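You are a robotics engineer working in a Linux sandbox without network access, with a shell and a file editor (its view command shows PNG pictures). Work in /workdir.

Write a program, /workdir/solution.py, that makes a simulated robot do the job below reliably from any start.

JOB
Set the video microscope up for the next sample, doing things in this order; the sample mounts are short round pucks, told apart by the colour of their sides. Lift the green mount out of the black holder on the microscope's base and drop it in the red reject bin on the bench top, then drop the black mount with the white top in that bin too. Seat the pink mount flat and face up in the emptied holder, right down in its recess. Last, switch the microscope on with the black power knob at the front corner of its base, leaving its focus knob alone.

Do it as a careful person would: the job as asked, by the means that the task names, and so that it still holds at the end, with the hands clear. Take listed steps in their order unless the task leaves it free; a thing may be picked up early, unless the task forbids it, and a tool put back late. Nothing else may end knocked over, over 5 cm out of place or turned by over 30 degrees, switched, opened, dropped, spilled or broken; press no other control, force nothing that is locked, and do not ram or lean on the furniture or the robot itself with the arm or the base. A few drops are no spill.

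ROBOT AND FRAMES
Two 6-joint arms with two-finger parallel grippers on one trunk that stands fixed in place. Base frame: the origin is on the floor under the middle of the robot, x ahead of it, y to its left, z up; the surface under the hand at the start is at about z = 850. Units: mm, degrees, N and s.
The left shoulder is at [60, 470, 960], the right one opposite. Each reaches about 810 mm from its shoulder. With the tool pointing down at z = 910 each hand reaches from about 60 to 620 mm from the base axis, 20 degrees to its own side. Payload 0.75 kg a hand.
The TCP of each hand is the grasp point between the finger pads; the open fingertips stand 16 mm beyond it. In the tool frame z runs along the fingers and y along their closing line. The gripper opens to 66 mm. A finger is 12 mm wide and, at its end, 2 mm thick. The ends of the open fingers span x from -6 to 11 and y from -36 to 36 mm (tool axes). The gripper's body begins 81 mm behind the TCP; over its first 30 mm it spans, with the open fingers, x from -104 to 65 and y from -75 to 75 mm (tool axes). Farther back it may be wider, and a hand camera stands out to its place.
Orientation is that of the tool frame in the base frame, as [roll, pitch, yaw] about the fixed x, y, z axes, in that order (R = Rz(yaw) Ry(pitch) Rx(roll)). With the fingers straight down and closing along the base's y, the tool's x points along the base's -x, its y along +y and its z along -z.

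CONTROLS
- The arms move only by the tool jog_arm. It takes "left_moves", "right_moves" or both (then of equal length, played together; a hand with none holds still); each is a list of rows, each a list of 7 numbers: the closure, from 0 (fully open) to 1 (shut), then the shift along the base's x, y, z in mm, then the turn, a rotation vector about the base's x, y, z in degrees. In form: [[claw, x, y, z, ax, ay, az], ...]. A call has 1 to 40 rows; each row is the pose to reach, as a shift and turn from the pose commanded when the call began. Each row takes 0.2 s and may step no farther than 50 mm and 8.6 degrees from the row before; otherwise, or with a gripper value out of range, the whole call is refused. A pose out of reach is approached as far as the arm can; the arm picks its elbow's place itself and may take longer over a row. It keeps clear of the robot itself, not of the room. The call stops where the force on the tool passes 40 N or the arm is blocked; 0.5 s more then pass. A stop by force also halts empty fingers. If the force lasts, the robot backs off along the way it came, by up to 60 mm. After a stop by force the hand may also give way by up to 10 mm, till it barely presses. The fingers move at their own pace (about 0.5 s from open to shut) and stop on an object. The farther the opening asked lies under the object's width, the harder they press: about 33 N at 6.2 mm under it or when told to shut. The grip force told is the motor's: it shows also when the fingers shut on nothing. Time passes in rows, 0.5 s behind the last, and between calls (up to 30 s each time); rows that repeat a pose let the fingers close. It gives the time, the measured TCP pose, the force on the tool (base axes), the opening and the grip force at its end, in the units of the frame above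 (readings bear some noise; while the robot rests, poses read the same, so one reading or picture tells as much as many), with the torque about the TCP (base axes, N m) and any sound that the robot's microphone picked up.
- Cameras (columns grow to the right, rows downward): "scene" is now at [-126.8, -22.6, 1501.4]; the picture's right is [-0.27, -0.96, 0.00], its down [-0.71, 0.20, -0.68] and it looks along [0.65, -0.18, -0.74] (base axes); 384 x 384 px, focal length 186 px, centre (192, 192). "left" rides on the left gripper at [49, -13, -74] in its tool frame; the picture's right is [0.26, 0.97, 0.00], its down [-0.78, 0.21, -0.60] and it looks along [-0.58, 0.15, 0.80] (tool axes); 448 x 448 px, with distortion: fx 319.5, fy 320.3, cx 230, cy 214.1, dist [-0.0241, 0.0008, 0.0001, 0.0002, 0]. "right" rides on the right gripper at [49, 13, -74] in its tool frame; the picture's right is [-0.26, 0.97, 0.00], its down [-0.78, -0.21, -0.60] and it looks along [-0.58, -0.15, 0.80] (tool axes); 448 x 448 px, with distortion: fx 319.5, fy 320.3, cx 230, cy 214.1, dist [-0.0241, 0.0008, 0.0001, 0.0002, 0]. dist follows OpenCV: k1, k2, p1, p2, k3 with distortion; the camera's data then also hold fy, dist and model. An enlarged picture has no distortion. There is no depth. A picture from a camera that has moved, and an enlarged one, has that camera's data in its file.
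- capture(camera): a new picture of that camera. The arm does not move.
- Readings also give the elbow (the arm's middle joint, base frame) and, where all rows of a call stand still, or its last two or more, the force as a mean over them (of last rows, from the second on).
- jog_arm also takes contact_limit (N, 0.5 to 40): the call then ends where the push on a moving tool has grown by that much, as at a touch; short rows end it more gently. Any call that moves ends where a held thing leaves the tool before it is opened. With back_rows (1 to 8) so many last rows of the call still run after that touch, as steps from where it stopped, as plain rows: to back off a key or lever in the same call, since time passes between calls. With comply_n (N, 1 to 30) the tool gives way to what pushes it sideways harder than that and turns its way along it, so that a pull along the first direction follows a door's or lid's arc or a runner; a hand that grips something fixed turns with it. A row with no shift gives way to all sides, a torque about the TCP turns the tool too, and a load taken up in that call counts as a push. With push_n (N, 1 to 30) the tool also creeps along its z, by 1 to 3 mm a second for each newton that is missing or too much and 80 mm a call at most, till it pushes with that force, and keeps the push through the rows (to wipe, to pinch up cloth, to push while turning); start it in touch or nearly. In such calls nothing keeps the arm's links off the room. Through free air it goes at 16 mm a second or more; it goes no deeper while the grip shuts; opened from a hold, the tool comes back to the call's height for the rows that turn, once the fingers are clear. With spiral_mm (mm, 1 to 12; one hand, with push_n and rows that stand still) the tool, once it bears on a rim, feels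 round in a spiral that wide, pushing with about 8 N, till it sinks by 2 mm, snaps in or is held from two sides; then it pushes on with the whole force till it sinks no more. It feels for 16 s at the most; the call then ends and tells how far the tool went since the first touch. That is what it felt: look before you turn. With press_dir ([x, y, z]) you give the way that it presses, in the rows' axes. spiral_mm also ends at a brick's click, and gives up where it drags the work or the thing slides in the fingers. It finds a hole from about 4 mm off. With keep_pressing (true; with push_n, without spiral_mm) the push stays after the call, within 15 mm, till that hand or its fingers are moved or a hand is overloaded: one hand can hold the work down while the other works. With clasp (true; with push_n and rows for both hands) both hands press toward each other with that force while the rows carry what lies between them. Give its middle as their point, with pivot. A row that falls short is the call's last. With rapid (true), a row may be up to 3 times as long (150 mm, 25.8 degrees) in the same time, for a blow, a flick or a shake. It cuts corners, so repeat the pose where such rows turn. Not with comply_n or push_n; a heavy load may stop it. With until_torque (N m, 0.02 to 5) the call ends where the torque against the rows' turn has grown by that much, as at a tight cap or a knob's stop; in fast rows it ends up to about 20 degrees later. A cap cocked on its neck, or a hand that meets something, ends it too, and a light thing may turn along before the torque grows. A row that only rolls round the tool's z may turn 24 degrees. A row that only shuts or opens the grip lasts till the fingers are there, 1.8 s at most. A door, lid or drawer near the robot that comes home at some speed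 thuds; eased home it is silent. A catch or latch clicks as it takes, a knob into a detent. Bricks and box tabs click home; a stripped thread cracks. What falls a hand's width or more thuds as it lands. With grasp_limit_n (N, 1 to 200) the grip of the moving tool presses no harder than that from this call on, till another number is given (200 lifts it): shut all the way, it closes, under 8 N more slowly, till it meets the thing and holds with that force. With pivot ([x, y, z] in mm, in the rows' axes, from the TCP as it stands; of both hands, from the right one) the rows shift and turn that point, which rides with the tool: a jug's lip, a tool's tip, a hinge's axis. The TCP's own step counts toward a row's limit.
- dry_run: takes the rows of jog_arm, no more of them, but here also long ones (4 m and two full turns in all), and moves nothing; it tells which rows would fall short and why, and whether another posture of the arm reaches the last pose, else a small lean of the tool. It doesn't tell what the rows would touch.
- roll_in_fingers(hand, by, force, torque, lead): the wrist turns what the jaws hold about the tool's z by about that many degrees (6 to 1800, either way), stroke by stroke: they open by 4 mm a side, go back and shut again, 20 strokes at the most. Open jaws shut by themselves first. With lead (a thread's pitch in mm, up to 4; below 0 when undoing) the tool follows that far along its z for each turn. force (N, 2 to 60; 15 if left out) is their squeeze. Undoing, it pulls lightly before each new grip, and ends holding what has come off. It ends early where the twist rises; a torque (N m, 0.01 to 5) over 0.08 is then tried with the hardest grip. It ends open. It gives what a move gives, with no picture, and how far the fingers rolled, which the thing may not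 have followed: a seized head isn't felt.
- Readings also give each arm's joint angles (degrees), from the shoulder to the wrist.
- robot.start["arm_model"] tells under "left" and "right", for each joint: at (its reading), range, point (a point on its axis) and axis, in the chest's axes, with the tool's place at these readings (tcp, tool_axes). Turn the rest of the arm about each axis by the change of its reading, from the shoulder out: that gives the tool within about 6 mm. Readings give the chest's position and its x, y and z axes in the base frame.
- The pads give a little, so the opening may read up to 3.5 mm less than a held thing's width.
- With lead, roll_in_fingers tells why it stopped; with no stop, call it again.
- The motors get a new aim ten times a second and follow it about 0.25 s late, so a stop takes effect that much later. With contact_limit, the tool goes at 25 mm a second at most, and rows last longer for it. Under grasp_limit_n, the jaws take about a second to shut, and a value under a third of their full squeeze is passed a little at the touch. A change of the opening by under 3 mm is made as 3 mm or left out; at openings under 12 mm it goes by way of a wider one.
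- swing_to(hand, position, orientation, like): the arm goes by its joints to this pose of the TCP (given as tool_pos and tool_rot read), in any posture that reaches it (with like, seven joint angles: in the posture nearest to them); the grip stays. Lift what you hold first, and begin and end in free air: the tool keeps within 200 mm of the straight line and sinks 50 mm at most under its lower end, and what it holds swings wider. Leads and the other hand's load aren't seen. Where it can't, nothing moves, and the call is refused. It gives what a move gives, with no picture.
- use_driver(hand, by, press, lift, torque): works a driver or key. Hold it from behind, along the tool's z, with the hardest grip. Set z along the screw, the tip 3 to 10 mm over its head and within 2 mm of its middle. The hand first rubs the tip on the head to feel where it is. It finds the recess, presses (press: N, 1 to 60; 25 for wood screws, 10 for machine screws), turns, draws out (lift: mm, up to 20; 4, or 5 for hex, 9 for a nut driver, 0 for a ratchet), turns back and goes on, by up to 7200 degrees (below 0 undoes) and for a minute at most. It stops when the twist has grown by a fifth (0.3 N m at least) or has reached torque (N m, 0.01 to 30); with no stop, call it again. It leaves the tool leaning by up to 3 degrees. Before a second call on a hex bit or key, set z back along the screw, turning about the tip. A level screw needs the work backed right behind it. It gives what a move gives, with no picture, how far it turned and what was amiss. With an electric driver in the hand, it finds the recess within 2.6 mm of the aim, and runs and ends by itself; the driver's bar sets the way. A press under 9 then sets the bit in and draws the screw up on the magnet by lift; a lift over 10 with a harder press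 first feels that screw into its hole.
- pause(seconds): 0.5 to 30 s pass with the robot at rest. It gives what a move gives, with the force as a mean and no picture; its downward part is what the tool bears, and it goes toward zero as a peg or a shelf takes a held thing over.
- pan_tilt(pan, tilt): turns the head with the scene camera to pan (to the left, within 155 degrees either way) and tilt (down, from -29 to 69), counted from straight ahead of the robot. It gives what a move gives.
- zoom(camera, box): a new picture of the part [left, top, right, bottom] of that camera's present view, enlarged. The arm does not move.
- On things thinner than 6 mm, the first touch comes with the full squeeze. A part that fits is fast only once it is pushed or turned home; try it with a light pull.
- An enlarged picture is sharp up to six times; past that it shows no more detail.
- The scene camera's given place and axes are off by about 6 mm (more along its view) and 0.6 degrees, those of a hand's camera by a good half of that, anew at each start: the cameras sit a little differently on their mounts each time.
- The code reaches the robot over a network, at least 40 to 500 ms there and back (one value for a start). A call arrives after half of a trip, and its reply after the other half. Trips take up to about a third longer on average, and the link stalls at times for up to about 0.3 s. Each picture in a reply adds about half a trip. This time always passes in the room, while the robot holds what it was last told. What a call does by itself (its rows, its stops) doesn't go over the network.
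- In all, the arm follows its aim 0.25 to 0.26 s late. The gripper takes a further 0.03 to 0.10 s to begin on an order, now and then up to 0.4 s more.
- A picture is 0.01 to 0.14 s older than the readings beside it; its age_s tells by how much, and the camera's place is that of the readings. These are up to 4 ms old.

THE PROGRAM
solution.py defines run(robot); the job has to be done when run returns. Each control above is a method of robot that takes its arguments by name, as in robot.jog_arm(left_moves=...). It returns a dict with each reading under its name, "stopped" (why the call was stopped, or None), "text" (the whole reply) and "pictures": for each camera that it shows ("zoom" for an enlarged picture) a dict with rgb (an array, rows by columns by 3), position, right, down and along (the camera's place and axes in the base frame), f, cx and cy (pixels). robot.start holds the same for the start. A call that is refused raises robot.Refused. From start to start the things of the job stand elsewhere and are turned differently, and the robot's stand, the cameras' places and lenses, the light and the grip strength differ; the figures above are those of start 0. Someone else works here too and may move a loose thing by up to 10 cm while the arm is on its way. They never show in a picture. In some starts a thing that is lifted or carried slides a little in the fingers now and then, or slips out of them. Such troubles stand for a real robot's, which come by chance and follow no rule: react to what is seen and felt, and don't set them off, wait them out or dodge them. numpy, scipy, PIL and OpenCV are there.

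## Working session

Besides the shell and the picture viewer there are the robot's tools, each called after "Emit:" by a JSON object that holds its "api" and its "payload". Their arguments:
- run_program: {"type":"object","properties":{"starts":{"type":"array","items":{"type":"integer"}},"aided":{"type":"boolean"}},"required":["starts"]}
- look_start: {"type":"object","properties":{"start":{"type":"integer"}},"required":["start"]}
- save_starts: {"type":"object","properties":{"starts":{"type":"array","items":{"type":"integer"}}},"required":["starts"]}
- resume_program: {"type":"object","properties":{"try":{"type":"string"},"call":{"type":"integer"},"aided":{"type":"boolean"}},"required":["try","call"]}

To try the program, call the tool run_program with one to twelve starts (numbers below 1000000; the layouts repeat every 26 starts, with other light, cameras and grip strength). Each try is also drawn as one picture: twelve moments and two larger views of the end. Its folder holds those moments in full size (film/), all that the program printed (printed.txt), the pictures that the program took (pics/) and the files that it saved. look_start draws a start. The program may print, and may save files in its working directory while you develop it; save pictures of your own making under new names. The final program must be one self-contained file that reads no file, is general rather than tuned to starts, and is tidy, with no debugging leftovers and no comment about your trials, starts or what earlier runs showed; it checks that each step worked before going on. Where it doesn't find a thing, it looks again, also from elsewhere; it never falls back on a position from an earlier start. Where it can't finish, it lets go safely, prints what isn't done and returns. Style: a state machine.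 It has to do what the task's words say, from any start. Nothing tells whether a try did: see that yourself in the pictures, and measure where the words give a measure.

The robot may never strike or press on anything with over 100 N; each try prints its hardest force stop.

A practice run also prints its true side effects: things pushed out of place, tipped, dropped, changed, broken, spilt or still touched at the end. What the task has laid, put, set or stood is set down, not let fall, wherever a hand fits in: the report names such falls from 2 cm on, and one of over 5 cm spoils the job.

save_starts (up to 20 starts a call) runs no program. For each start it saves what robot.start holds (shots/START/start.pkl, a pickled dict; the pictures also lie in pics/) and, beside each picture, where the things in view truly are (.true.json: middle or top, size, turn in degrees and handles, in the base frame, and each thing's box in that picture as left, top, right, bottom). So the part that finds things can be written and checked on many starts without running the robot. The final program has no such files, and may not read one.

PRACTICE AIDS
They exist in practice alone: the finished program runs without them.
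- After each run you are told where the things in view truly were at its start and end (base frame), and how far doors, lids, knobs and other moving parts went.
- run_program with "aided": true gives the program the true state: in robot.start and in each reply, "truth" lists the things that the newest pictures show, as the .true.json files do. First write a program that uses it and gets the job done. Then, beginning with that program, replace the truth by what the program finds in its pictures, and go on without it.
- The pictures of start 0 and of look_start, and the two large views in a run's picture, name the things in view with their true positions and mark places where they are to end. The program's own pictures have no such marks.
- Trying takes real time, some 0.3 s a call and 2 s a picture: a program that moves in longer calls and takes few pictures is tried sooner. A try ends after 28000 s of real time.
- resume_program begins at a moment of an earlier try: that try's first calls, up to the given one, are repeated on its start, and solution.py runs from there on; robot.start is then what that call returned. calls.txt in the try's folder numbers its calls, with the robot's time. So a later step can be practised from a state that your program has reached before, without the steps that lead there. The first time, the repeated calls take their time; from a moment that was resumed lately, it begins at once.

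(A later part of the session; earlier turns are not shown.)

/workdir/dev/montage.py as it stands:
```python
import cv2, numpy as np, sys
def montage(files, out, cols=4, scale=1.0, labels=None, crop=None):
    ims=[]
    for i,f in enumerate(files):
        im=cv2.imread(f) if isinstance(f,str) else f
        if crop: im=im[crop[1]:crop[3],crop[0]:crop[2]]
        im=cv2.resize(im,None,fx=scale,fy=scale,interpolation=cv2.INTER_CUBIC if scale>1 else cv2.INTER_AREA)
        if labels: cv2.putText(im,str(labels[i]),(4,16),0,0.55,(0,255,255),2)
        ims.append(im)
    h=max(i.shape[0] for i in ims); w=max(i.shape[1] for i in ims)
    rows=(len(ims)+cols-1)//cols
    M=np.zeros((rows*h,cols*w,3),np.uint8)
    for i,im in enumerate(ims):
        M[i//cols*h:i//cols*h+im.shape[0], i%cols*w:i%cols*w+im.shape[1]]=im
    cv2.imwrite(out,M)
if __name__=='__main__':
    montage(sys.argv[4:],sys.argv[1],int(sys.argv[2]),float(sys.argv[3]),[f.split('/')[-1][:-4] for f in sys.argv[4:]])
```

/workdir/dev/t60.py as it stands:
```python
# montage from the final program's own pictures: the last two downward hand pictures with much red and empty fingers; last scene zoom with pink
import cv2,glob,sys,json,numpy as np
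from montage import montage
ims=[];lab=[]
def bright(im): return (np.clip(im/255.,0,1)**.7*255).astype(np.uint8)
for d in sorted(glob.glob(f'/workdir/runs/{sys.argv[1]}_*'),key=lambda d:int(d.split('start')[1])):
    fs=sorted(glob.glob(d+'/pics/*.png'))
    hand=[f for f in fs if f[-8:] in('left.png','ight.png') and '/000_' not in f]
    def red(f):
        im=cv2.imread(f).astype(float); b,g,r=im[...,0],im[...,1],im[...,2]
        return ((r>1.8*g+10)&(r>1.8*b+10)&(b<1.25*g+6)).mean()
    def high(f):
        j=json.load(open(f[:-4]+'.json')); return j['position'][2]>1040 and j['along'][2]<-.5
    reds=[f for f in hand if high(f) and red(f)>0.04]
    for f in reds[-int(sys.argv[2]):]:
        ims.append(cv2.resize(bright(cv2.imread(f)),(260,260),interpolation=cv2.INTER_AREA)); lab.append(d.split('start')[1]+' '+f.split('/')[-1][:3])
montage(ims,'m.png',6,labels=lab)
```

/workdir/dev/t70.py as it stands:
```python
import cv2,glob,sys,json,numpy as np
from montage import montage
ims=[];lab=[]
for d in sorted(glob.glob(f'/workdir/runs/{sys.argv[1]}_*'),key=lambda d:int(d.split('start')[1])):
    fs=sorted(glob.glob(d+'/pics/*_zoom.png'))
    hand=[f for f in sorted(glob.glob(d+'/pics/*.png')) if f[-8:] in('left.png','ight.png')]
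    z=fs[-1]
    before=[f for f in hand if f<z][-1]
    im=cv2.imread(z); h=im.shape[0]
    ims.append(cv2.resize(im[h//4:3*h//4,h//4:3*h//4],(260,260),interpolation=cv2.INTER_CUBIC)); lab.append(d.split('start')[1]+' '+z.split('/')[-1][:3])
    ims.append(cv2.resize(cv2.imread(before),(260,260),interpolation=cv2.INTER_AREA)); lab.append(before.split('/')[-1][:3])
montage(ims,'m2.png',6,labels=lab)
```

View /workdir/dev/m.png

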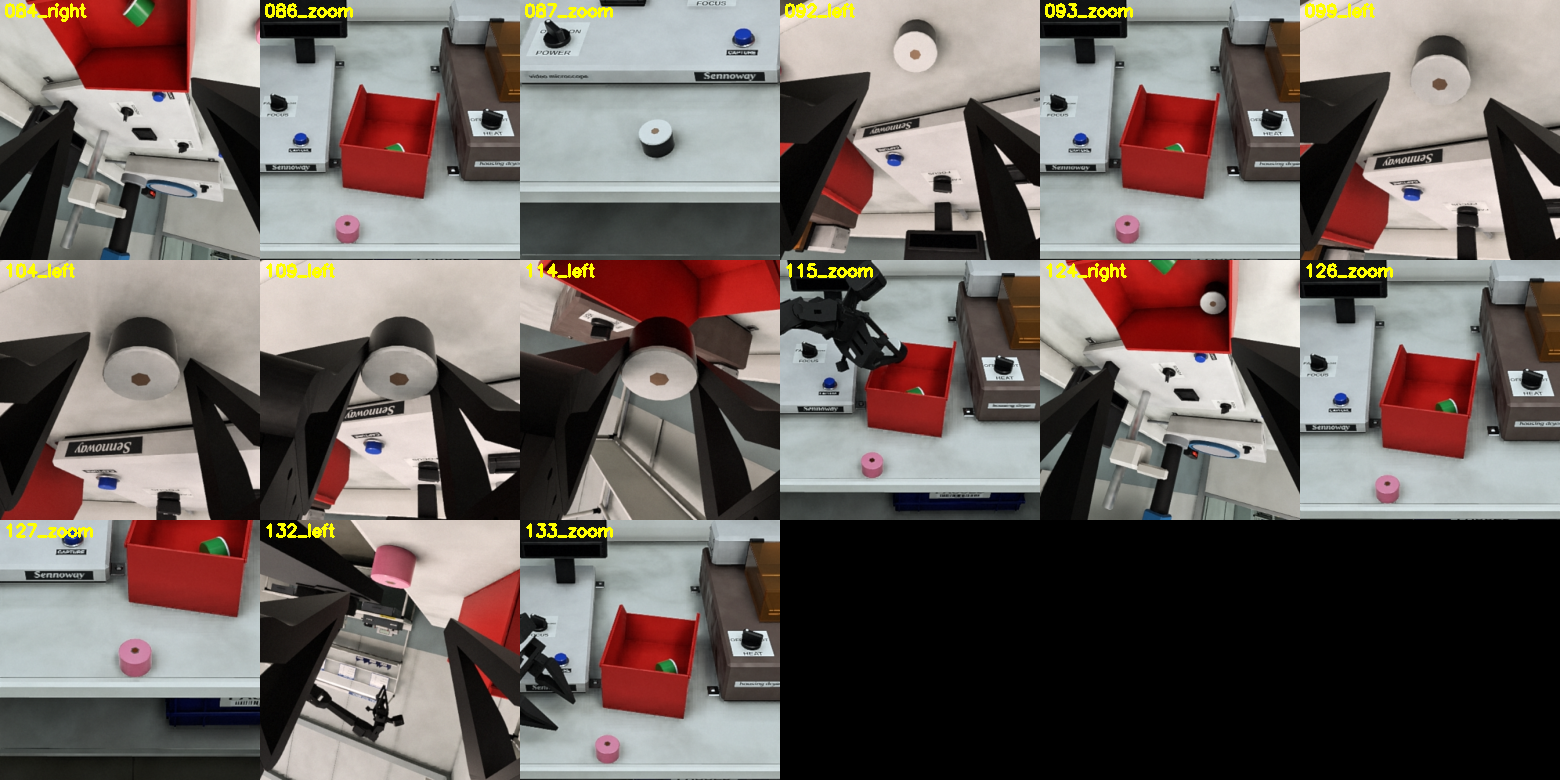

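View /workdir/dev/m2.png

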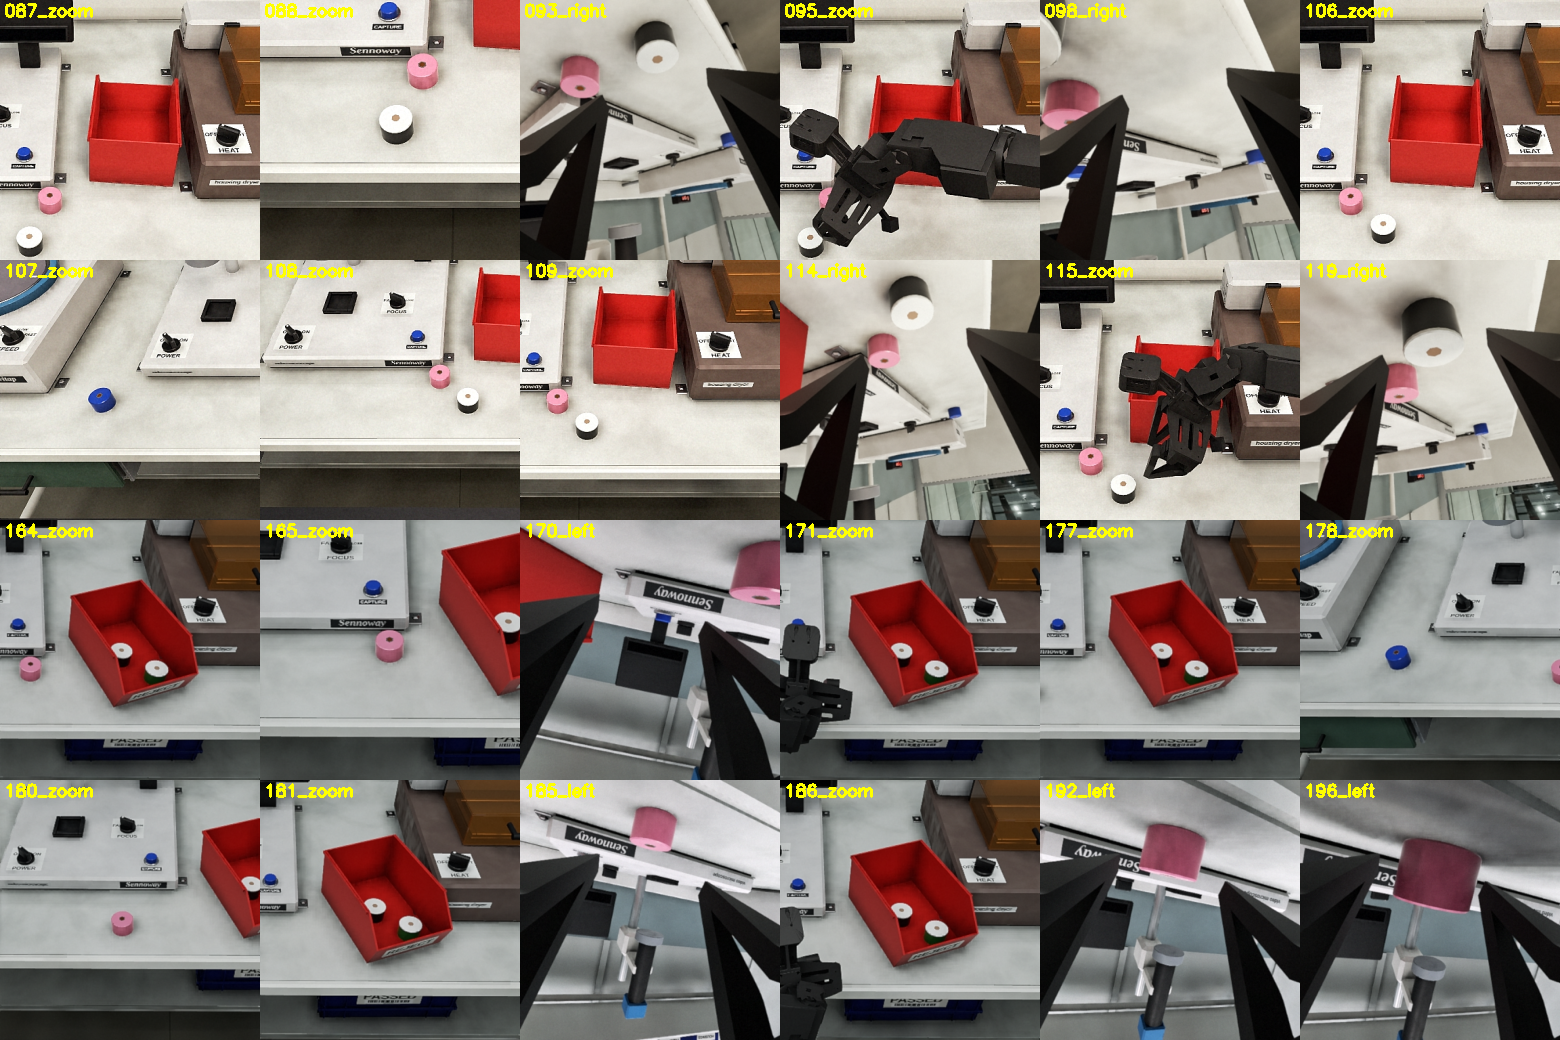

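Emit:
{"api": "run_program", "payload": {"starts": [3023,3024,3025,3026,3027,3028,3029,3030,3031,3032,3033,3035]}}

```text
start 3023: the program ran to its end; ended at 366 s after 184 calls; force stops 0; side effects: none; picture: runs/034_start3023/film.png
truly, at the start (base frame, mm): rough mount middle [640.0, -20.0, 904.0], turned 0.0 degrees; micrograph bench reject bin top [638.0, -379.0, 853.0], turned -90.0 degrees; rough mount middle [388.0, -154.0, 863.0], turned -32.0 degrees; polished mount middle [451.0, -212.0, 863.0], turned 154.0 degrees; video microscope stage top [640.0, -20.0, 891.0], turned -90.0 degrees; video microscope power switch middle [540.0, 50.0, 896.0], turned to 0.0 degrees (shut 0.0, open 90.0); polished mount middle [430.0, 150.0, 863.0], turned 0.0 degrees; video microscope capture button middle [540.0, -190.0, 892.0], slid to -0.0 (shut 0.0, open 5.0); polisher speed dial middle [505.0, 305.0, 951.0], turned to 0.0 degrees (shut 0.0, open 120.0); housing dryer heat dial middle [520.0, -515.0, 951.0], turned to 0.0 degrees (shut 0.0, open 120.0); video microscope focus dial middle [640.0, -140.0, 896.0], turned to 0.0 degrees (shut 0.0, open 120.0)
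truly, at the end (base frame, mm): rough mount middle [571.0, -355.0, 866.0], turned -154.0 degrees; micrograph bench reject bin top [637.0, -379.0, 853.0], turned -90.0 degrees; rough mount middle [633.0, -371.0, 872.0], turned -75.0 degrees; polished mount middle [639.0, -21.0, 904.0], turned -162.0 degrees; video microscope stage top [640.0, -20.0, 891.0], turned -90.0 degrees; video microscope power switch middle [540.0, 50.0, 896.0], turned to 90.0 degrees (shut 0.0, open 90.0); housing dryer heat dial middle [520.0, -515.0, 951.0], turned to 0.0 degrees (shut 0.0, open 120.0); housing dryer lid middle [640.0, -650.0, 991.0], turned to -0.0 degrees (shut 0.0, open 85.0)
truly, parts that move: video microscope power switch turns from 0 (shut) to 90 (open) degrees: 0 at the start, 0 to 90 on the way, 90 at the end; video microscope capture button slides from 0 (shut) to 5 (open) mm: -0 at the start, -0 to -0 on the way, -0 at the end; polisher speed dial turns from 0 (shut) to 120 (open) degrees: 0 at the start, 0 to 0 on the way, 0 at the end; housing dryer heat dial turns from 0 (shut) to 120 (open) degrees: 0 at the start, 0 to 0 on the way, 0 at the end; video microscope focus dial turns from 0 (shut) to 120 (open) degrees: 0 at the start, 0 to 0 on the way, 0 at the end; housing dryer lid turns from 0 (shut) to 85 (open) degrees: -0 at the start, -0 to -0 on the way, -0 at the end; micrograph bench left drawer slides from 0 (shut) to 340 (open) mm: 0 at the start, 0 to 0 on the way, 0 at the end; polisher wheel turns from 0 (shut) to 360 (open) degrees: 0 at the start, 0 to 0 on the way, 0 at the end
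PICK: the pink mount is no longer there
The job is done.

start 3024: the program ran to its end; ended at 321 s after 202 calls; force stops 0; side effects: none; picture: runs/034_start3024/film.png
truly, at the start (base frame, mm): rough mount middle [640.0, 130.0, 904.0], turned 0.0 degrees; micrograph bench reject bin top [520.0, -230.0, 853.0], turned 90.0 degrees; rough mount middle [407.0, -58.0, 863.0], turned -176.0 degrees; polished mount middle [390.0, -136.0, 863.0], turned -11.0 degrees; video microscope stage top [640.0, 130.0, 891.0], turned -90.0 degrees; video microscope power switch middle [540.0, 200.0, 896.0], turned to 0.0 degrees (shut 0.0, open 90.0); reject bin middle [530.0, -230.0, 900.0], turned 90.0 degrees; video microscope capture button middle [540.0, -40.0, 892.0], slid to -0.0 (shut 0.0, open 5.0); polisher speed dial middle [505.0, 455.0, 951.0], turned to 0.0 degrees (shut 0.0, open 120.0); housing dryer heat dial middle [520.0, -365.0, 951.0], turned to 0.0 degrees (shut 0.0, open 120.0)
truly, at the end (base frame, mm): rough mount middle [518.0, -206.0, 866.0], turned -158.0 degrees; polished mount middle [638.0, 131.0, 904.0], turned -41.0 degrees; video microscope stage top [640.0, 130.0, 891.0], turned -90.0 degrees; video microscope power switch middle [540.0, 200.0, 896.0], turned to 90.0 degrees (shut 0.0, open 90.0); polisher speed dial middle [505.0, 455.0, 951.0], turned to 0.0 degrees (shut 0.0, open 120.0); housing dryer heat dial middle [520.0, -365.0, 951.0], turned to 0.0 degrees (shut 0.0, open 120.0); housing dryer lid middle [640.0, -500.0, 991.0], turned to -0.0 degrees (shut 0.0, open 85.0); polished mount middle [430.0, 300.0, 863.0], turned 0.0 degrees; polisher wheel middle [670.0, 580.0, 949.0], turned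 to 0.0 degrees (shut 0.0, open 360.0)
truly, parts that move: video microscope power switch turns from 0 (shut) to 90 (open) degrees: 0 at the start, 0 to 90 on the way, 90 at the end; video microscope capture button slides from 0 (shut) to 5 (open) mm: -0 at the start, -0 to -0 on the way, -0 at the end; polisher speed dial turns from 0 (shut) to 120 (open) degrees: 0 at the start, 0 to 0 on the way, 0 at the end; housing dryer heat dial turns from 0 (shut) to 120 (open) degrees: 0 at the start, 0 to 0 on the way, 0 at the end; polisher wheel turns from 0 (shut) to 360 (open) degrees: 0 at the start, 0 to 0 on the way, 0 at the end; housing dryer lid turns from 0 (shut) to 85 (open) degrees: -0 at the start, -0 to -0 on the way, -0 at the end; video microscope focus dial turns from 0 (shut) to 120 (open) degrees: 0 at the start, 0 to 0 on the way, 0 at the end; micrograph bench left drawer slides from 0 (shut) to 340 (open) mm: 0 at the start, 0 to 0 on the way, 0 at the end
The job is done.

start 3025: the program ran to its end; ended at 270 s after 164 calls; force stops 0; side effects: none; picture: runs/034_start3025/film.png
truly, at the start (base frame, mm): rough mount middle [590.0, -20.0, 904.0], turned 0.0 degrees; micrograph bench reject bin top [387.0, -349.0, 853.0], turned 100.0 degrees; rough mount middle [351.0, -93.0, 863.0], turned -33.0 degrees; polished mount middle [377.0, -187.0, 863.0], turned 146.0 degrees; video microscope stage top [590.0, -20.0, 891.0], turned -90.0 degrees; video microscope power switch middle [490.0, 50.0, 896.0], turned to 0.0 degrees (shut 0.0, open 90.0); polished mount middle [380.0, 150.0, 863.0], turned 0.0 degrees; reject bin middle [397.0, -347.0, 900.0], turned 100.0 degrees; video microscope capture button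 middle [490.0, -190.0, 892.0], slid to -0.0 (shut 0.0, open 5.0); polisher speed dial middle [455.0, 305.0, 951.0], turned to 0.0 degrees (shut 0.0, open 120.0); video microscope focus dial middle [590.0, -140.0, 896.0], turned to 0.0 degrees (shut 0.0, open 120.0); housing dryer heat dial middle [470.0, -515.0, 951.0], turned to 0.0 degrees (shut 0.0, open 120.0)
truly, at the end (base frame, mm): rough mount middle [389.0, -340.0, 872.0], turned -10.0 degrees; micrograph bench reject bin top [387.0, -349.0, 853.0], turned 100.0 degrees; polished mount middle [588.0, -20.0, 904.0], turned -155.0 degrees; video microscope stage top [590.0, -20.0, 891.0], turned -90.0 degrees; video microscope power switch middle [490.0, 50.0, 896.0], turned to 90.0 degrees (shut 0.0, open 90.0); housing dryer heat dial middle [470.0, -515.0, 951.0], turned to 0.0 degrees (shut 0.0, open 120.0); housing dryer lid middle [590.0, -650.0, 991.0], turned to -0.0 degrees (shut 0.0, open 85.0); reject bin middle [397.0, -347.0, 900.0], turned 100.0 degrees; polisher speed dial middle [455.0, 305.0, 951.0], turned to 0.0 degrees (shut 0.0, open 120.0); polisher wheel middle [620.0, 430.0, 949.0], turned to 0.0 degrees (shut 0.0, open 360.0)
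truly, parts that move: video microscope power switch turns from 0 (shut) to 90 (open) degrees: 0 at the start, 0 to 90 on the way, 90 at the end; video microscope capture button slides from 0 (shut) to 5 (open) mm: -0 at the start, -0 to -0 on the way, -0 at the end; polisher speed dial turns from 0 (shut) to 120 (open) degrees: 0 at the start, 0 to 0 on the way, 0 at the end; video microscope focus dial turns from 0 (shut) to 120 (open) degrees: 0 at the start, 0 to 0 on the way, 0 at the end; housing dryer heat dial turns from 0 (shut) to 120 (open) degrees: 0 at the start, 0 to 0 on the way, 0 at the end; polisher wheel turns from 0 (shut) to 360 (open) degrees: 0 at the start, 0 to 0 on the way, 0 at the end; housing dryer lid turns from 0 (shut) to 85 (open) degrees: -0 at the start, -0 to -0 on the way, -0 at the end; micrograph bench left drawer slides from 0 (shut) to 340 (open) mm: 0 at the start, 0 to 0 on the way, 0 at the end
The job is done.

start 3026: the program ran to its end; ended at 367 s after 223 calls; force stops 0; side effects: none; picture: runs/034_start3026/film.png
truly, at the start (base frame, mm): rough mount middle [690.0, 180.0, 904.0], turned 0.0 degrees; rough mount middle [431.0, 122.0, 863.0], turned -64.0 degrees; polished mount middle [501.0, 11.0, 863.0], turned 171.0 degrees; video microscope stage top [690.0, 180.0, 891.0], turned -90.0 degrees; video microscope power switch middle [590.0, 250.0, 896.0], turned to 0.0 degrees (shut 0.0, open 90.0); polished mount middle [480.0, 350.0, 863.0], turned 0.0 degrees; video microscope capture button middle [590.0, 10.0, 892.0], slid to -0.0 (shut 0.0, open 5.0); housing dryer heat dial middle [570.0, -315.0, 951.0], turned to 0.0 degrees (shut 0.0, open 120.0); reject bin middle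 [647.0, -149.0, 900.0], turned 109.0 degrees
truly, at the end (base frame, mm): polished mount middle [689.0, 180.0, 904.0], turned 176.0 degrees; video microscope stage top [690.0, 180.0, 891.0], turned -90.0 degrees; video microscope power switch middle [590.0, 250.0, 896.0], turned to 90.0 degrees (shut 0.0, open 90.0); polisher speed dial middle [555.0, 505.0, 951.0], turned to 0.0 degrees (shut 0.0, open 120.0); polished mount middle [480.0, 350.0, 863.0], turned 0.0 degrees; housing dryer heat dial middle [570.0, -315.0, 951.0], turned to 0.0 degrees (shut 0.0, open 120.0)
truly, parts that move: video microscope power switch turns from 0 (shut) to 90 (open) degrees: 0 at the start, 0 to 90 on the way, 90 at the end; video microscope capture button slides from 0 (shut) to 5 (open) mm: -0 at the start, -0 to -0 on the way, -0 at the end; housing dryer heat dial turns from 0 (shut) to 120 (open) degrees: 0 at the start, 0 to 0 on the way, 0 at the end; polisher speed dial turns from 0 (shut) to 120 (open) degrees: 0 at the start, 0 to 0 on the way, 0 at the end; video microscope focus dial turns from 0 (shut) to 120 (open) degrees: 0 at the start, 0 to 0 on the way, 0 at the end; micrograph bench left drawer slides from 0 (shut) to 340 (open) mm: 0 at the start, 0 to 0 on the way, 0 at the end; housing dryer lid turns from 0 (shut) to 85 (open) degrees: -0 at the start, -0 to -0 on the way, -0 at the end; polisher wheel turns from 0 (shut) to 360 (open) degrees: 0 at the start, 0 to 0 on the way, 0 at the end
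PICK: the green mount is no longer there
The job is done.

start 3027: the program ran to its end; ended at 462 s after 225 calls; force stops 0; side effects: none; picture: runs/034_start3027/film.png
truly, at the start (base frame, mm): rough mount middle [740.0, 230.0, 904.0], turned 0.0 degrees; rough mount middle [522.0, 179.0, 863.0], turned -83.0 degrees; polished mount middle [477.0, -68.0, 863.0], turned -111.0 degrees; video microscope stage top [740.0, 230.0, 891.0], turned -90.0 degrees; video microscope power switch middle [640.0, 300.0, 896.0], turned to 0.0 degrees (shut 0.0, open 90.0); housing dryer heat dial middle [620.0, -265.0, 951.0], turned to 0.0 degrees (shut 0.0, open 120.0)
truly, at the end (base frame, mm): polished mount middle [738.0, 230.0, 904.0], turned -80.0 degrees; video microscope stage top [740.0, 230.0, 891.0], turned -90.0 degrees; video microscope power switch middle [640.0, 300.0, 896.0], turned to 90.0 degrees (shut 0.0, open 90.0); polisher speed dial middle [605.0, 555.0, 951.0], turned to 0.0 degrees (shut 0.0, open 120.0); polished mount middle [530.0, 400.0, 863.0], turned 0.0 degrees
truly, parts that move: video microscope power switch turns from 0 (shut) to 90 (open) degrees: 0 at the start, 0 to 90 on the way, 90 at the end; housing dryer heat dial turns from 0 (shut) to 120 (open) degrees: 0 at the start, 0 to 0 on the way, 0 at the end; polisher speed dial turns from 0 (shut) to 120 (open) degrees: 0 at the start, 0 to 0 on the way, 0 at the end; video microscope capture button slides from 0 (shut) to 5 (open) mm: -0 at the start, -0 to -0 on the way, -0 at the end; video microscope focus dial turns from 0 (shut) to 120 (open) degrees: 0 at the start, 0 to 0 on the way, 0 at the end; micrograph bench left drawer slides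 from 0 (shut) to 340 (open) mm: 0 at the start, 0 to 0 on the way, 0 at the end; housing dryer lid turns from 0 (shut) to 85 (open) degrees: -0 at the start, -0 to -0 on the way, -0 at the end; polisher wheel turns from 0 (shut) to 360 (open) degrees: 0 at the start, 0 to 0 on the way, 0 at the end
The job is done.

start 3028: the program ran to its end; ended at 419 s after 234 calls; force stops 0; side effects: none; picture: runs/034_start3028/film.png
truly, at the start (base frame, mm): rough mount middle [690.0, 180.0, 904.0], turned 0.0 degrees; micrograph bench reject bin top [570.0, -180.0, 853.0], turned 90.0 degrees; rough mount middle [415.0, 165.0, 863.0], turned -141.0 degrees; polished mount middle [483.0, -42.0, 863.0], turned 23.0 degrees; video microscope stage top [690.0, 180.0, 891.0], turned -90.0 degrees; video microscope power switch middle [590.0, 250.0, 896.0], turned to 0.0 degrees (shut 0.0, open 90.0); polished mount middle [480.0, 350.0, 863.0], turned 0.0 degrees; reject bin middle [580.0, -180.0, 900.0], turned 90.0 degrees; video microscope capture button middle [590.0, 10.0, 892.0], slid to -0.0 (shut 0.0, open 5.0); housing dryer heat dial middle [570.0, -315.0, 951.0], turned to 0.0 degrees (shut 0.0, open 120.0); polisher speed dial middle [555.0, 505.0, 951.0], turned to 0.0 degrees (shut 0.0, open 120.0)
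truly, at the end (base frame, mm): rough mount middle [587.0, -179.0, 872.0], turned -86.0 degrees; polished mount middle [689.0, 180.0, 904.0], turned 38.0 degrees; video microscope stage top [690.0, 180.0, 891.0], turned -90.0 degrees; video microscope power switch middle [590.0, 250.0, 896.0], turned to 90.0 degrees (shut 0.0, open 90.0); polisher speed dial middle [555.0, 505.0, 951.0], turned to 0.0 degrees (shut 0.0, open 120.0); polished mount middle [480.0, 350.0, 863.0], turned 0.0 degrees; housing dryer heat dial middle [570.0, -315.0, 951.0], turned to 0.0 degrees (shut 0.0, open 120.0)
truly, parts that move: video microscope power switch turns from 0 (shut) to 90 (open) degrees: 0 at the start, 0 to 90 on the way, 90 at the end; video microscope capture button slides from 0 (shut) to 5 (open) mm: -0 at the start, -0 to -0 on the way, -0 at the end; housing dryer heat dial turns from 0 (shut) to 120 (open) degrees: 0 at the start, 0 to 0 on the way, 0 at the end; polisher speed dial turns from 0 (shut) to 120 (open) degrees: 0 at the start, 0 to 0 on the way, 0 at the end; video microscope focus dial turns from 0 (shut) to 120 (open) degrees: 0 at the start, 0 to 0 on the way, 0 at the end; micrograph bench left drawer slides from 0 (shut) to 340 (open) mm: 0 at the start, 0 to 0 on the way, 0 at the end; polisher wheel turns from 0 (shut) to 360 (open) degrees: 0 at the start, 0 to 0 on the way, 0 at the end; housing dryer lid turns from 0 (shut) to 85 (open) degrees: -0 at the start, -0 to -0 on the way, -0 at the end
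The job is done.

start 3029: the program ran to its end; ended at 301 s after 174 calls; force stops 0; side effects: none; picture: runs/034_start3029/film.png
truly, at the start (base frame, mm): rough mount middle [590.0, 30.0, 904.0], turned 0.0 degrees; micrograph bench reject bin top [507.0, -293.0, 853.0], turned -69.0 degrees; rough mount middle [338.0, -97.0, 863.0], turned -159.0 degrees; polished mount middle [324.0, -171.0, 863.0], turned -180.0 degrees; video microscope stage top [590.0, 30.0, 891.0], turned -90.0 degrees; video microscope power switch middle [490.0, 100.0, 896.0], turned to 0.0 degrees (shut 0.0, open 90.0); video microscope capture button middle [490.0, -140.0, 892.0], slid to -0.0 (shut 0.0, open 5.0); reject bin middle [498.0, -297.0, 900.0], turned -69.0 degrees; housing dryer heat dial middle [470.0, -465.0, 951.0], turned to 0.0 degrees (shut 0.0, open 120.0); polisher speed dial middle [455.0, 355.0, 951.0], turned to 0.0 degrees (shut 0.0, open 120.0); video microscope focus dial middle [590.0, -90.0, 896.0], turned to 0.0 degrees (shut 0.0, open 120.0); polisher wheel middle [620.0, 480.0, 949.0], turned to 0.0 degrees (shut 0.0, open 360.0)
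truly, at the end (base frame, mm): rough mount middle [483.0, -302.0, 866.0], turned 8.0 degrees; polished mount middle [589.0, 29.0, 904.0], turned -45.0 degrees; video microscope stage top [590.0, 30.0, 891.0], turned -90.0 degrees; video microscope power switch middle [490.0, 100.0, 896.0], turned to 90.0 degrees (shut 0.0, open 90.0); housing dryer heat dial middle [470.0, -465.0, 951.0], turned to 0.0 degrees (shut 0.0, open 120.0); housing dryer lid middle [590.0, -600.0, 991.0], turned to -0.0 degrees (shut 0.0, open 85.0); polisher speed dial middle [455.0, 355.0, 951.0], turned to 0.0 degrees (shut 0.0, open 120.0); polisher wheel middle [620.0, 480.0, 949.0], turned to 0.0 degrees (shut 0.0, open 360.0)
truly, parts that move: video microscope power switch turns from 0 (shut) to 90 (open) degrees: 0 at the start, 0 to 90 on the way, 90 at the end; video microscope capture button slides from 0 (shut) to 5 (open) mm: -0 at the start, -0 to -0 on the way, -0 at the end; housing dryer heat dial turns from 0 (shut) to 120 (open) degrees: 0 at the start, 0 to 0 on the way, 0 at the end; polisher speed dial turns from 0 (shut) to 120 (open) degrees: 0 at the start, 0 to 0 on the way, 0 at the end; video microscope focus dial turns from 0 (shut) to 120 (open) degrees: 0 at the start, 0 to 0 on the way, 0 at the end; polisher wheel turns from 0 (shut) to 360 (open) degrees: 0 at the start, 0 to 0 on the way, 0 at the end; housing dryer lid turns from 0 (shut) to 85 (open) degrees: -0 at the start, -0 to -0 on the way, -0 at the end; micrograph bench left drawer slides from 0 (shut) to 340 (open) mm: 0 at the start, 0 to 0 on the way, 0 at the end
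The job is done.

start 3030: the program ran to its end; ended at 431 s after 210 calls; force stops 0; side effects: none; picture: runs/034_start3030/film.png
truly, at the start (base frame, mm): rough mount middle [640.0, 130.0, 904.0], turned 0.0 degrees; micrograph bench reject bin top [514.0, -205.0, 853.0], turned 87.0 degrees; rough mount middle [403.0, -2.0, 863.0], turned -133.0 degrees; polished mount middle [448.0, -89.0, 863.0], turned -155.0 degrees; video microscope stage top [640.0, 130.0, 891.0], turned -90.0 degrees; video microscope power switch middle [540.0, 200.0, 896.0], turned to 0.0 degrees (shut 0.0, open 90.0); video microscope capture button middle [540.0, -40.0, 892.0], slid to -0.0 (shut 0.0, open 5.0); reject bin middle [524.0, -206.0, 900.0], turned 87.0 degrees; polisher speed dial middle [505.0, 455.0, 951.0], turned to 0.0 degrees (shut 0.0, open 120.0); housing dryer heat dial middle [520.0, -365.0, 951.0], turned to 0.0 degrees (shut 0.0, open 120.0); video microscope focus dial middle [640.0, 10.0, 896.0], turned to 0.0 degrees (shut 0.0, open 120.0)
truly, at the end (base frame, mm): rough mount middle [559.0, -218.0, 872.0], turned -81.0 degrees; polished mount middle [639.0, 130.0, 904.0], turned 177.0 degrees; video microscope stage top [640.0, 130.0, 891.0], turned -90.0 degrees; video microscope power switch middle [540.0, 200.0, 896.0], turned to 89.8 degrees (shut 0.0, open 90.0); polisher speed dial middle [505.0, 455.0, 951.0], turned to 0.0 degrees (shut 0.0, open 120.0); housing dryer heat dial middle [520.0, -365.0, 951.0], turned to 0.0 degrees (shut 0.0, open 120.0); housing dryer lid middle [640.0, -500.0, 991.0], turned to -0.0 degrees (shut 0.0, open 85.0); polished mount middle [430.0, 300.0, 863.0], turned 0.0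 degrees; polisher wheel middle [670.0, 580.0, 949.0], turned to 0.0 degrees (shut 0.0, open 360.0)
truly, parts that move: video microscope power switch turns from 0 (shut) to 90 (open) degrees: 0 at the start, 0 to 90 on the way, 89.8 at the end; video microscope capture button slides from 0 (shut) to 5 (open) mm: -0 at the start, -0 to -0 on the way, -0 at the end; polisher speed dial turns from 0 (shut) to 120 (open) degrees: 0 at the start, 0 to 0 on the way, 0 at the end; housing dryer heat dial turns from 0 (shut) to 120 (open) degrees: 0 at the start, 0 to 0 on the way, 0 at the end; video microscope focus dial turns from 0 (shut) to 120 (open) degrees: 0 at the start, 0 to 0 on the way, 0 at the end; polisher wheel turns from 0 (shut) to 360 (open) degrees: 0 at the start, 0 to 0 on the way, 0 at the end; housing dryer lid turns from 0 (shut) to 85 (open) degrees: -0 at the start, -0 to -0 on the way, -0 at the end; micrograph bench left drawer slides from 0 (shut) to 340 (open) mm: 0 at the start, 0 to 0 on the way, 0 at the end
The job is done.

start 3031: the program ran to its end; ended at 285 s after 157 calls; force stops 0; side effects: none; picture: runs/034_start3031/film.png
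truly, at the start (base frame, mm): rough mount middle [640.0, -20.0, 904.0], turned 0.0 degrees; micrograph bench reject bin top [589.0, -376.0, 853.0], turned -100.0 degrees; rough mount middle [365.0, -53.0, 863.0], turned -131.0 degrees; polished mount middle [352.0, -195.0, 863.0], turned 153.0 degrees; video microscope stage top [640.0, -20.0, 891.0], turned -90.0 degrees; video microscope power switch middle [540.0, 50.0, 896.0], turned to 0.0 degrees (shut 0.0, open 90.0); polisher speed dial middle [505.0, 305.0, 951.0], turned to 0.0 degrees (shut 0.0, open 120.0); video microscope capture button middle [540.0, -190.0, 892.0], slid to -0.0 (shut 0.0, open 5.0); polisher wheel middle [670.0, 430.0, 949.0], turned to 0.0 degrees (shut 0.0, open 360.0); housing dryer heat dial middle [520.0, -515.0, 951.0], turned to 0.0 degrees (shut 0.0, open 120.0); reject bin middle [579.0, -374.0, 900.0], turned -100.0 degrees; video microscope focus dial middle [640.0, -140.0, 896.0], turned to 0.0 degrees (shut 0.0, open 120.0)
truly, at the end (base frame, mm): rough mount middle [567.0, -372.0, 866.0], turned -25.0 degrees; micrograph bench reject bin top [589.0, -376.0, 853.0], turned -100.0 degrees; rough mount middle [618.0, -375.0, 866.0], turned 165.0 degrees; polished mount middle [637.0, -20.0, 904.0], turned -146.0 degrees; video microscope stage top [640.0, -20.0, 891.0], turned -90.0 degrees; video microscope power switch middle [540.0, 50.0, 896.0], turned to 90.0 degrees (shut 0.0, open 90.0); housing dryer heat dial middle [520.0, -515.0, 951.0], turned to 0.0 degrees (shut 0.0, open 120.0); housing dryer lid middle [640.0, -650.0, 991.0], turned to -0.0 degrees (shut 0.0, open 85.0); polisher speed dial middle [505.0, 305.0, 951.0], turned to 0.0 degrees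 (shut 0.0, open 120.0)
truly, parts that move: video microscope power switch turns from 0 (shut) to 90 (open) degrees: 0 at the start, 0 to 90 on the way, 90 at the end; polisher speed dial turns from 0 (shut) to 120 (open) degrees: 0 at the start, 0 to 0 on the way, 0 at the end; video microscope capture button slides from 0 (shut) to 5 (open) mm: -0 at the start, -0 to -0 on the way, -0 at the end; polisher wheel turns from 0 (shut) to 360 (open) degrees: 0 at the start, 0 to 0 on the way, 0 at the end; housing dryer heat dial turns from 0 (shut) to 120 (open) degrees: 0 at the start, 0 to 0 on the way, 0 at the end; video microscope focus dial turns from 0 (shut) to 120 (open) degrees: 0 at the start, 0 to 0 on the way, 0 at the end; housing dryer lid turns from 0 (shut) to 85 (open) degrees: -0 at the start, -0 to -0 on the way, -0 at the end; micrograph bench left drawer slides from 0 (shut) to 340 (open) mm: 0 at the start, 0 to 0 on the way, 0 at the end
The job is done.

start 3032: the program ran to its end; ended at 276 s after 160 calls; force stops 0; side effects: none; picture: runs/034_start3032/film.png
truly, at the start (base frame, mm): rough mount middle [590.0, 30.0, 904.0], turned 0.0 degrees; micrograph bench reject bin top [470.0, -330.0, 853.0], turned 90.0 degrees; rough mount middle [414.0, -24.0, 863.0], turned 103.0 degrees; polished mount middle [333.0, -223.0, 863.0], turned 143.0 degrees; video microscope stage top [590.0, 30.0, 891.0], turned -90.0 degrees; video microscope power switch middle [490.0, 100.0, 896.0], turned to 0.0 degrees (shut 0.0, open 90.0); video microscope capture button middle [490.0, -140.0, 892.0], slid to -0.0 (shut 0.0, open 5.0); polisher speed dial middle [455.0, 355.0, 951.0], turned to 0.0 degrees (shut 0.0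, open 120.0); reject bin middle [480.0, -330.0, 900.0], turned 90.0 degrees; video microscope focus dial middle [590.0, -90.0, 896.0], turned to 0.0 degrees (shut 0.0, open 120.0); polisher wheel middle [620.0, 480.0, 949.0], turned to 0.0 degrees (shut 0.0, open 360.0); housing dryer heat dial middle [470.0, -465.0, 951.0], turned to 0.0 degrees (shut 0.0, open 120.0); polished mount middle [380.0, 200.0, 863.0], turned 0.0 degrees
truly, at the end (base frame, mm): micrograph bench reject bin top [470.0, -330.0, 853.0], turned 90.0 degrees; rough mount middle [502.0, -330.0, 866.0], turned 80.0 degrees; polished mount middle [588.0, 28.0, 904.0], turned -87.0 degrees; video microscope stage top [590.0, 30.0, 891.0], turned -90.0 degrees; video microscope power switch middle [490.0, 100.0, 896.0], turned to 90.0 degrees (shut 0.0, open 90.0); housing dryer heat dial middle [470.0, -465.0, 951.0], turned to 0.0 degrees (shut 0.0, open 120.0); housing dryer lid middle [590.0, -600.0, 991.0], turned to -0.0 degrees (shut 0.0, open 85.0); polisher speed dial middle [455.0, 355.0, 951.0], turned to 0.0 degrees (shut 0.0, open 120.0); polisher wheel middle [620.0, 480.0, 949.0], turned to 0.0 degrees (shut 0.0, open 360.0); reject bin middle [480.0, -330.0, 900.0], turned 90.0 degrees
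truly, parts that move: video microscope power switch turns from 0 (shut) to 90 (open) degrees: 0 at the start, 0 to 90 on the way, 90 at the end; video microscope capture button slides from 0 (shut) to 5 (open) mm: -0 at the start, -0 to -0 on the way, -0 at the end; polisher speed dial turns from 0 (shut) to 120 (open) degrees: 0 at the start, 0 to 0 on the way, 0 at the end; video microscope focus dial turns from 0 (shut) to 120 (open) degrees: 0 at the start, 0 to 0 on the way, 0 at the end; polisher wheel turns from 0 (shut) to 360 (open) degrees: 0 at the start, 0 to 0 on the way, 0 at the end; housing dryer heat dial turns from 0 (shut) to 120 (open) degrees: 0 at the start, 0 to 0 on the way, 0 at the end; housing dryer lid turns from 0 (shut) to 85 (open) degrees: -0 at the start, -0 to -0 on the way, -0 at the end; micrograph bench left drawer slides from 0 (shut) to 340 (open) mm: 0 at the start, 0 to 0 on the way, 0 at the end
The job is done.

start 3033: the program ran to its end; ended at 330 s after 177 calls; force stops 0; side effects: none; picture: runs/034_start3033/film.png
truly, at the start (base frame, mm): rough mount middle [590.0, 280.0, 904.0], turned 0.0 degrees; rough mount middle [370.0, 151.0, 863.0], turned 141.0 degrees; polished mount middle [315.0, -70.0, 863.0], turned -175.0 degrees; video microscope stage top [590.0, 280.0, 891.0], turned -90.0 degrees; video microscope power switch middle [490.0, 350.0, 896.0], turned to 0.0 degrees (shut 0.0, open 90.0); polished mount middle [380.0, 450.0, 863.0], turned 0.0 degrees; polisher speed dial middle [455.0, 605.0, 951.0], turned to 0.0 degrees (shut 0.0, open 120.0); housing dryer lid middle [590.0, -350.0, 991.0], turned to -0.0 degrees (shut 0.0, open 85.0); housing dryer heat dial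 middle [470.0, -215.0, 951.0], turned to 0.0 degrees (shut 0.0, open 120.0); video microscope focus dial middle [590.0, 160.0, 896.0], turned to 0.0 degrees (shut 0.0, open 120.0)
truly, at the end (base frame, mm): rough mount middle [533.0, -86.0, 866.0], turned 95.0 degrees; polished mount middle [589.0, 279.0, 904.0], turned -130.0 degrees; video microscope stage top [590.0, 280.0, 891.0], turned -90.0 degrees; video microscope power switch middle [490.0, 350.0, 896.0], turned to 90.0 degrees (shut 0.0, open 90.0); polisher speed dial middle [455.0, 605.0, 951.0], turned to 0.0 degrees (shut 0.0, open 120.0); polished mount middle [380.0, 450.0, 863.0], turned 0.0 degrees; housing dryer lid middle [590.0, -350.0, 991.0], turned to -0.0 degrees (shut 0.0, open 85.0); polisher wheel middle [620.0, 730.0, 949.0], turned to 0.0 degrees (shut 0.0, open 360.0)
truly, parts that move: video microscope power switch turns from 0 (shut) to 90 (open) degrees: 0 at the start, 0 to 90 on the way, 90 at the end; polisher speed dial turns from 0 (shut) to 120 (open) degrees: 0 at the start, 0 to 0 on the way, 0 at the end; housing dryer lid turns from 0 (shut) to 85 (open) degrees: -0 at the start, -0 to -0 on the way, -0 at the end; housing dryer heat dial turns from 0 (shut) to 120 (open) degrees: 0 at the start, 0 to 0 on the way, 0 at the end; video microscope focus dial turns from 0 (shut) to 120 (open) degrees: 0 at the start, 0 to 0 on the way, 0 at the end; polisher wheel turns from 0 (shut) to 360 (open) degrees: 0 at the start, 0 to 0 on the way, 0 at the end; video microscope capture button slides from 0 (shut) to 5 (open) mm: -0 at the start, -0 to -0 on the way, -0 at the end; micrograph bench left drawer slides from 0 (shut) to 340 (open) mm: 0 at the start, 0 to 0 on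 the way, 0 at the end
The job is done.

start 3035: the program ran to its end; ended at 441 s after 250 calls; force stops 0; side effects: none; picture: runs/034_start3035/film.png
truly, at the start (base frame, mm): rough mount middle [690.0, 180.0, 904.0], turned 0.0 degrees; micrograph bench reject bin top [570.0, -180.0, 853.0], turned 90.0 degrees; rough mount middle [424.0, -4.0, 863.0], turned -49.0 degrees; polished mount middle [551.0, -64.0, 863.0], turned 96.0 degrees; video microscope stage top [690.0, 180.0, 891.0], turned -90.0 degrees; reject bin middle [580.0, -180.0, 900.0], turned 90.0 degrees; video microscope capture button middle [590.0, 10.0, 892.0], slid to -0.0 (shut 0.0, open 5.0); polisher speed dial middle [555.0, 505.0, 951.0], turned to 0.0 degrees (shut 0.0, open 120.0); housing dryer heat dial middle [570.0, -315.0, 951.0], turned to 0.0 degrees (shut 0.0, open 120.0)
truly, at the end (base frame, mm): polished mount middle [688.0, 178.0, 904.0], turned 161.0 degrees; video microscope stage top [690.0, 180.0, 891.0], turned -90.0 degrees; video microscope power switch middle [590.0, 250.0, 896.0], turned to 89.8 degrees (shut 0.0, open 90.0); polisher speed dial middle [555.0, 505.0, 951.0], turned to 0.0 degrees (shut 0.0, open 120.0); polished mount middle [480.0, 350.0, 863.0], turned 0.0 degrees; housing dryer heat dial middle [570.0, -315.0, 951.0], turned to 0.0 degrees (shut 0.0, open 120.0)
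truly, parts that move: video microscope capture button slides from 0 (shut) to 5 (open) mm: -0 at the start, -0 to -0 on the way, -0 at the end; polisher speed dial turns from 0 (shut) to 120 (open) degrees: 0 at the start, 0 to 0 on the way, 0 at the end; housing dryer heat dial turns from 0 (shut) to 120 (open) degrees: 0 at the start, 0 to 0 on the way, 0 at the end; video microscope power switch turns from 0 (shut) to 90 (open) degrees: 0 at the start, 0 to 90 on the way, 89.8 at the end; video microscope focus dial turns from 0 (shut) to 120 (open) degrees: 0 at the start, 0 to 0 on the way, 0 at the end; micrograph bench left drawer slides from 0 (shut) to 340 (open) mm: 0 at the start, 0 to 0 on the way, 0 at the end; polisher wheel turns from 0 (shut) to 360 (open) degrees: 0 at the start, 0 to 0 on the way, 0 at the end; housing dryer lid turns from 0 (shut) to 85 (open) degrees: -0 at the start, -0 to -0 on the way, -0 at the end
The job is done.
```

```bash
cd /workdir/dev && python3 t60.py 034 1 && python3 t70.py 034; ls ../runs/034_start3023/pics/*.png | sed 's/.*\///' | tr '\n' ' '; echo; ls ../runs/034_start3026/pics/*.png | sed 's/.*\///' | tr '\n' ' '
```

```text
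000_left.png 000_right.png 000_scene.png 006_scene.png 007_zoom.png 008_zoom.png 009_zoom.png 010_zoom.png 011_zoom.png 017_left.png 021_left.png 025_left.png 032_right.png 036_right.png 040_right.png 043_zoom.png 044_zoom.png 049_right.png 050_zoom.png 054_right.png 058_right.png 065_right.png 070_right.png 072_zoom.png 082_right.png 084_zoom.png 086_zoom.png 091_right.png 092_zoom.png 098_right.png 102_right.png 108_right.png 114_right.png 115_zoom.png 122_right.png 125_zoom.png 126_zoom.png 130_right.png 131_zoom.png 137_right.png 144_zoom.png 145_zoom.png 146_zoom.png 147_zoom.png 152_right.png 153_zoom.png 156_right.png 160_right.png 166_right.png 170_right.png 173_right.png 179_right.png 182_right.png 185_right.png 189_right.png 192_right.png 196_right.png 200_zoom.png 205_left.png 209_left.png 218_left.png 
000_left.png 000_right.png 000_scene.png 006_scene.png 007_zoom.png 008_zoom.png 009_zoom.png 010_zoom.png 011_zoom.png 017_left.png 020_left.png 024_left.png 031_right.png 034_right.png 038_right.png 041_zoom.png 042_zoom.png 043_zoom.png 049_left.png 050_zoom.png 055_left.png 058_left.png 067_left.png 068_zoom.png 072_left.png 077_left.png 080_left.png 085_left.png 092_right.png 093_zoom.png 098_right.png 105_zoom.png 106_zoom.png 107_zoom.png 108_zoom.png 113_right.png 114_zoom.png 119_right.png 123_right.png 129_right.png 133_right.png 134_zoom.png 142_right.png 144_zoom.png 145_zoom.png 150_right.png 151_zoom.png 155_right.png 160_right.png 166_right.png 174_right.png 175_zoom.png 184_right.png 186_zoom.png 187_zoom.png 192_left.png 193_zoom.png 197_left.png 201_left.png 207_left.png 211_left.png 217_left.png 221_left.png 224_left.png 227_left.png 230_left.png 235_left.png 238_zoom.png 243_left.png 246_left.png 249_left.png 258_left.png 
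```

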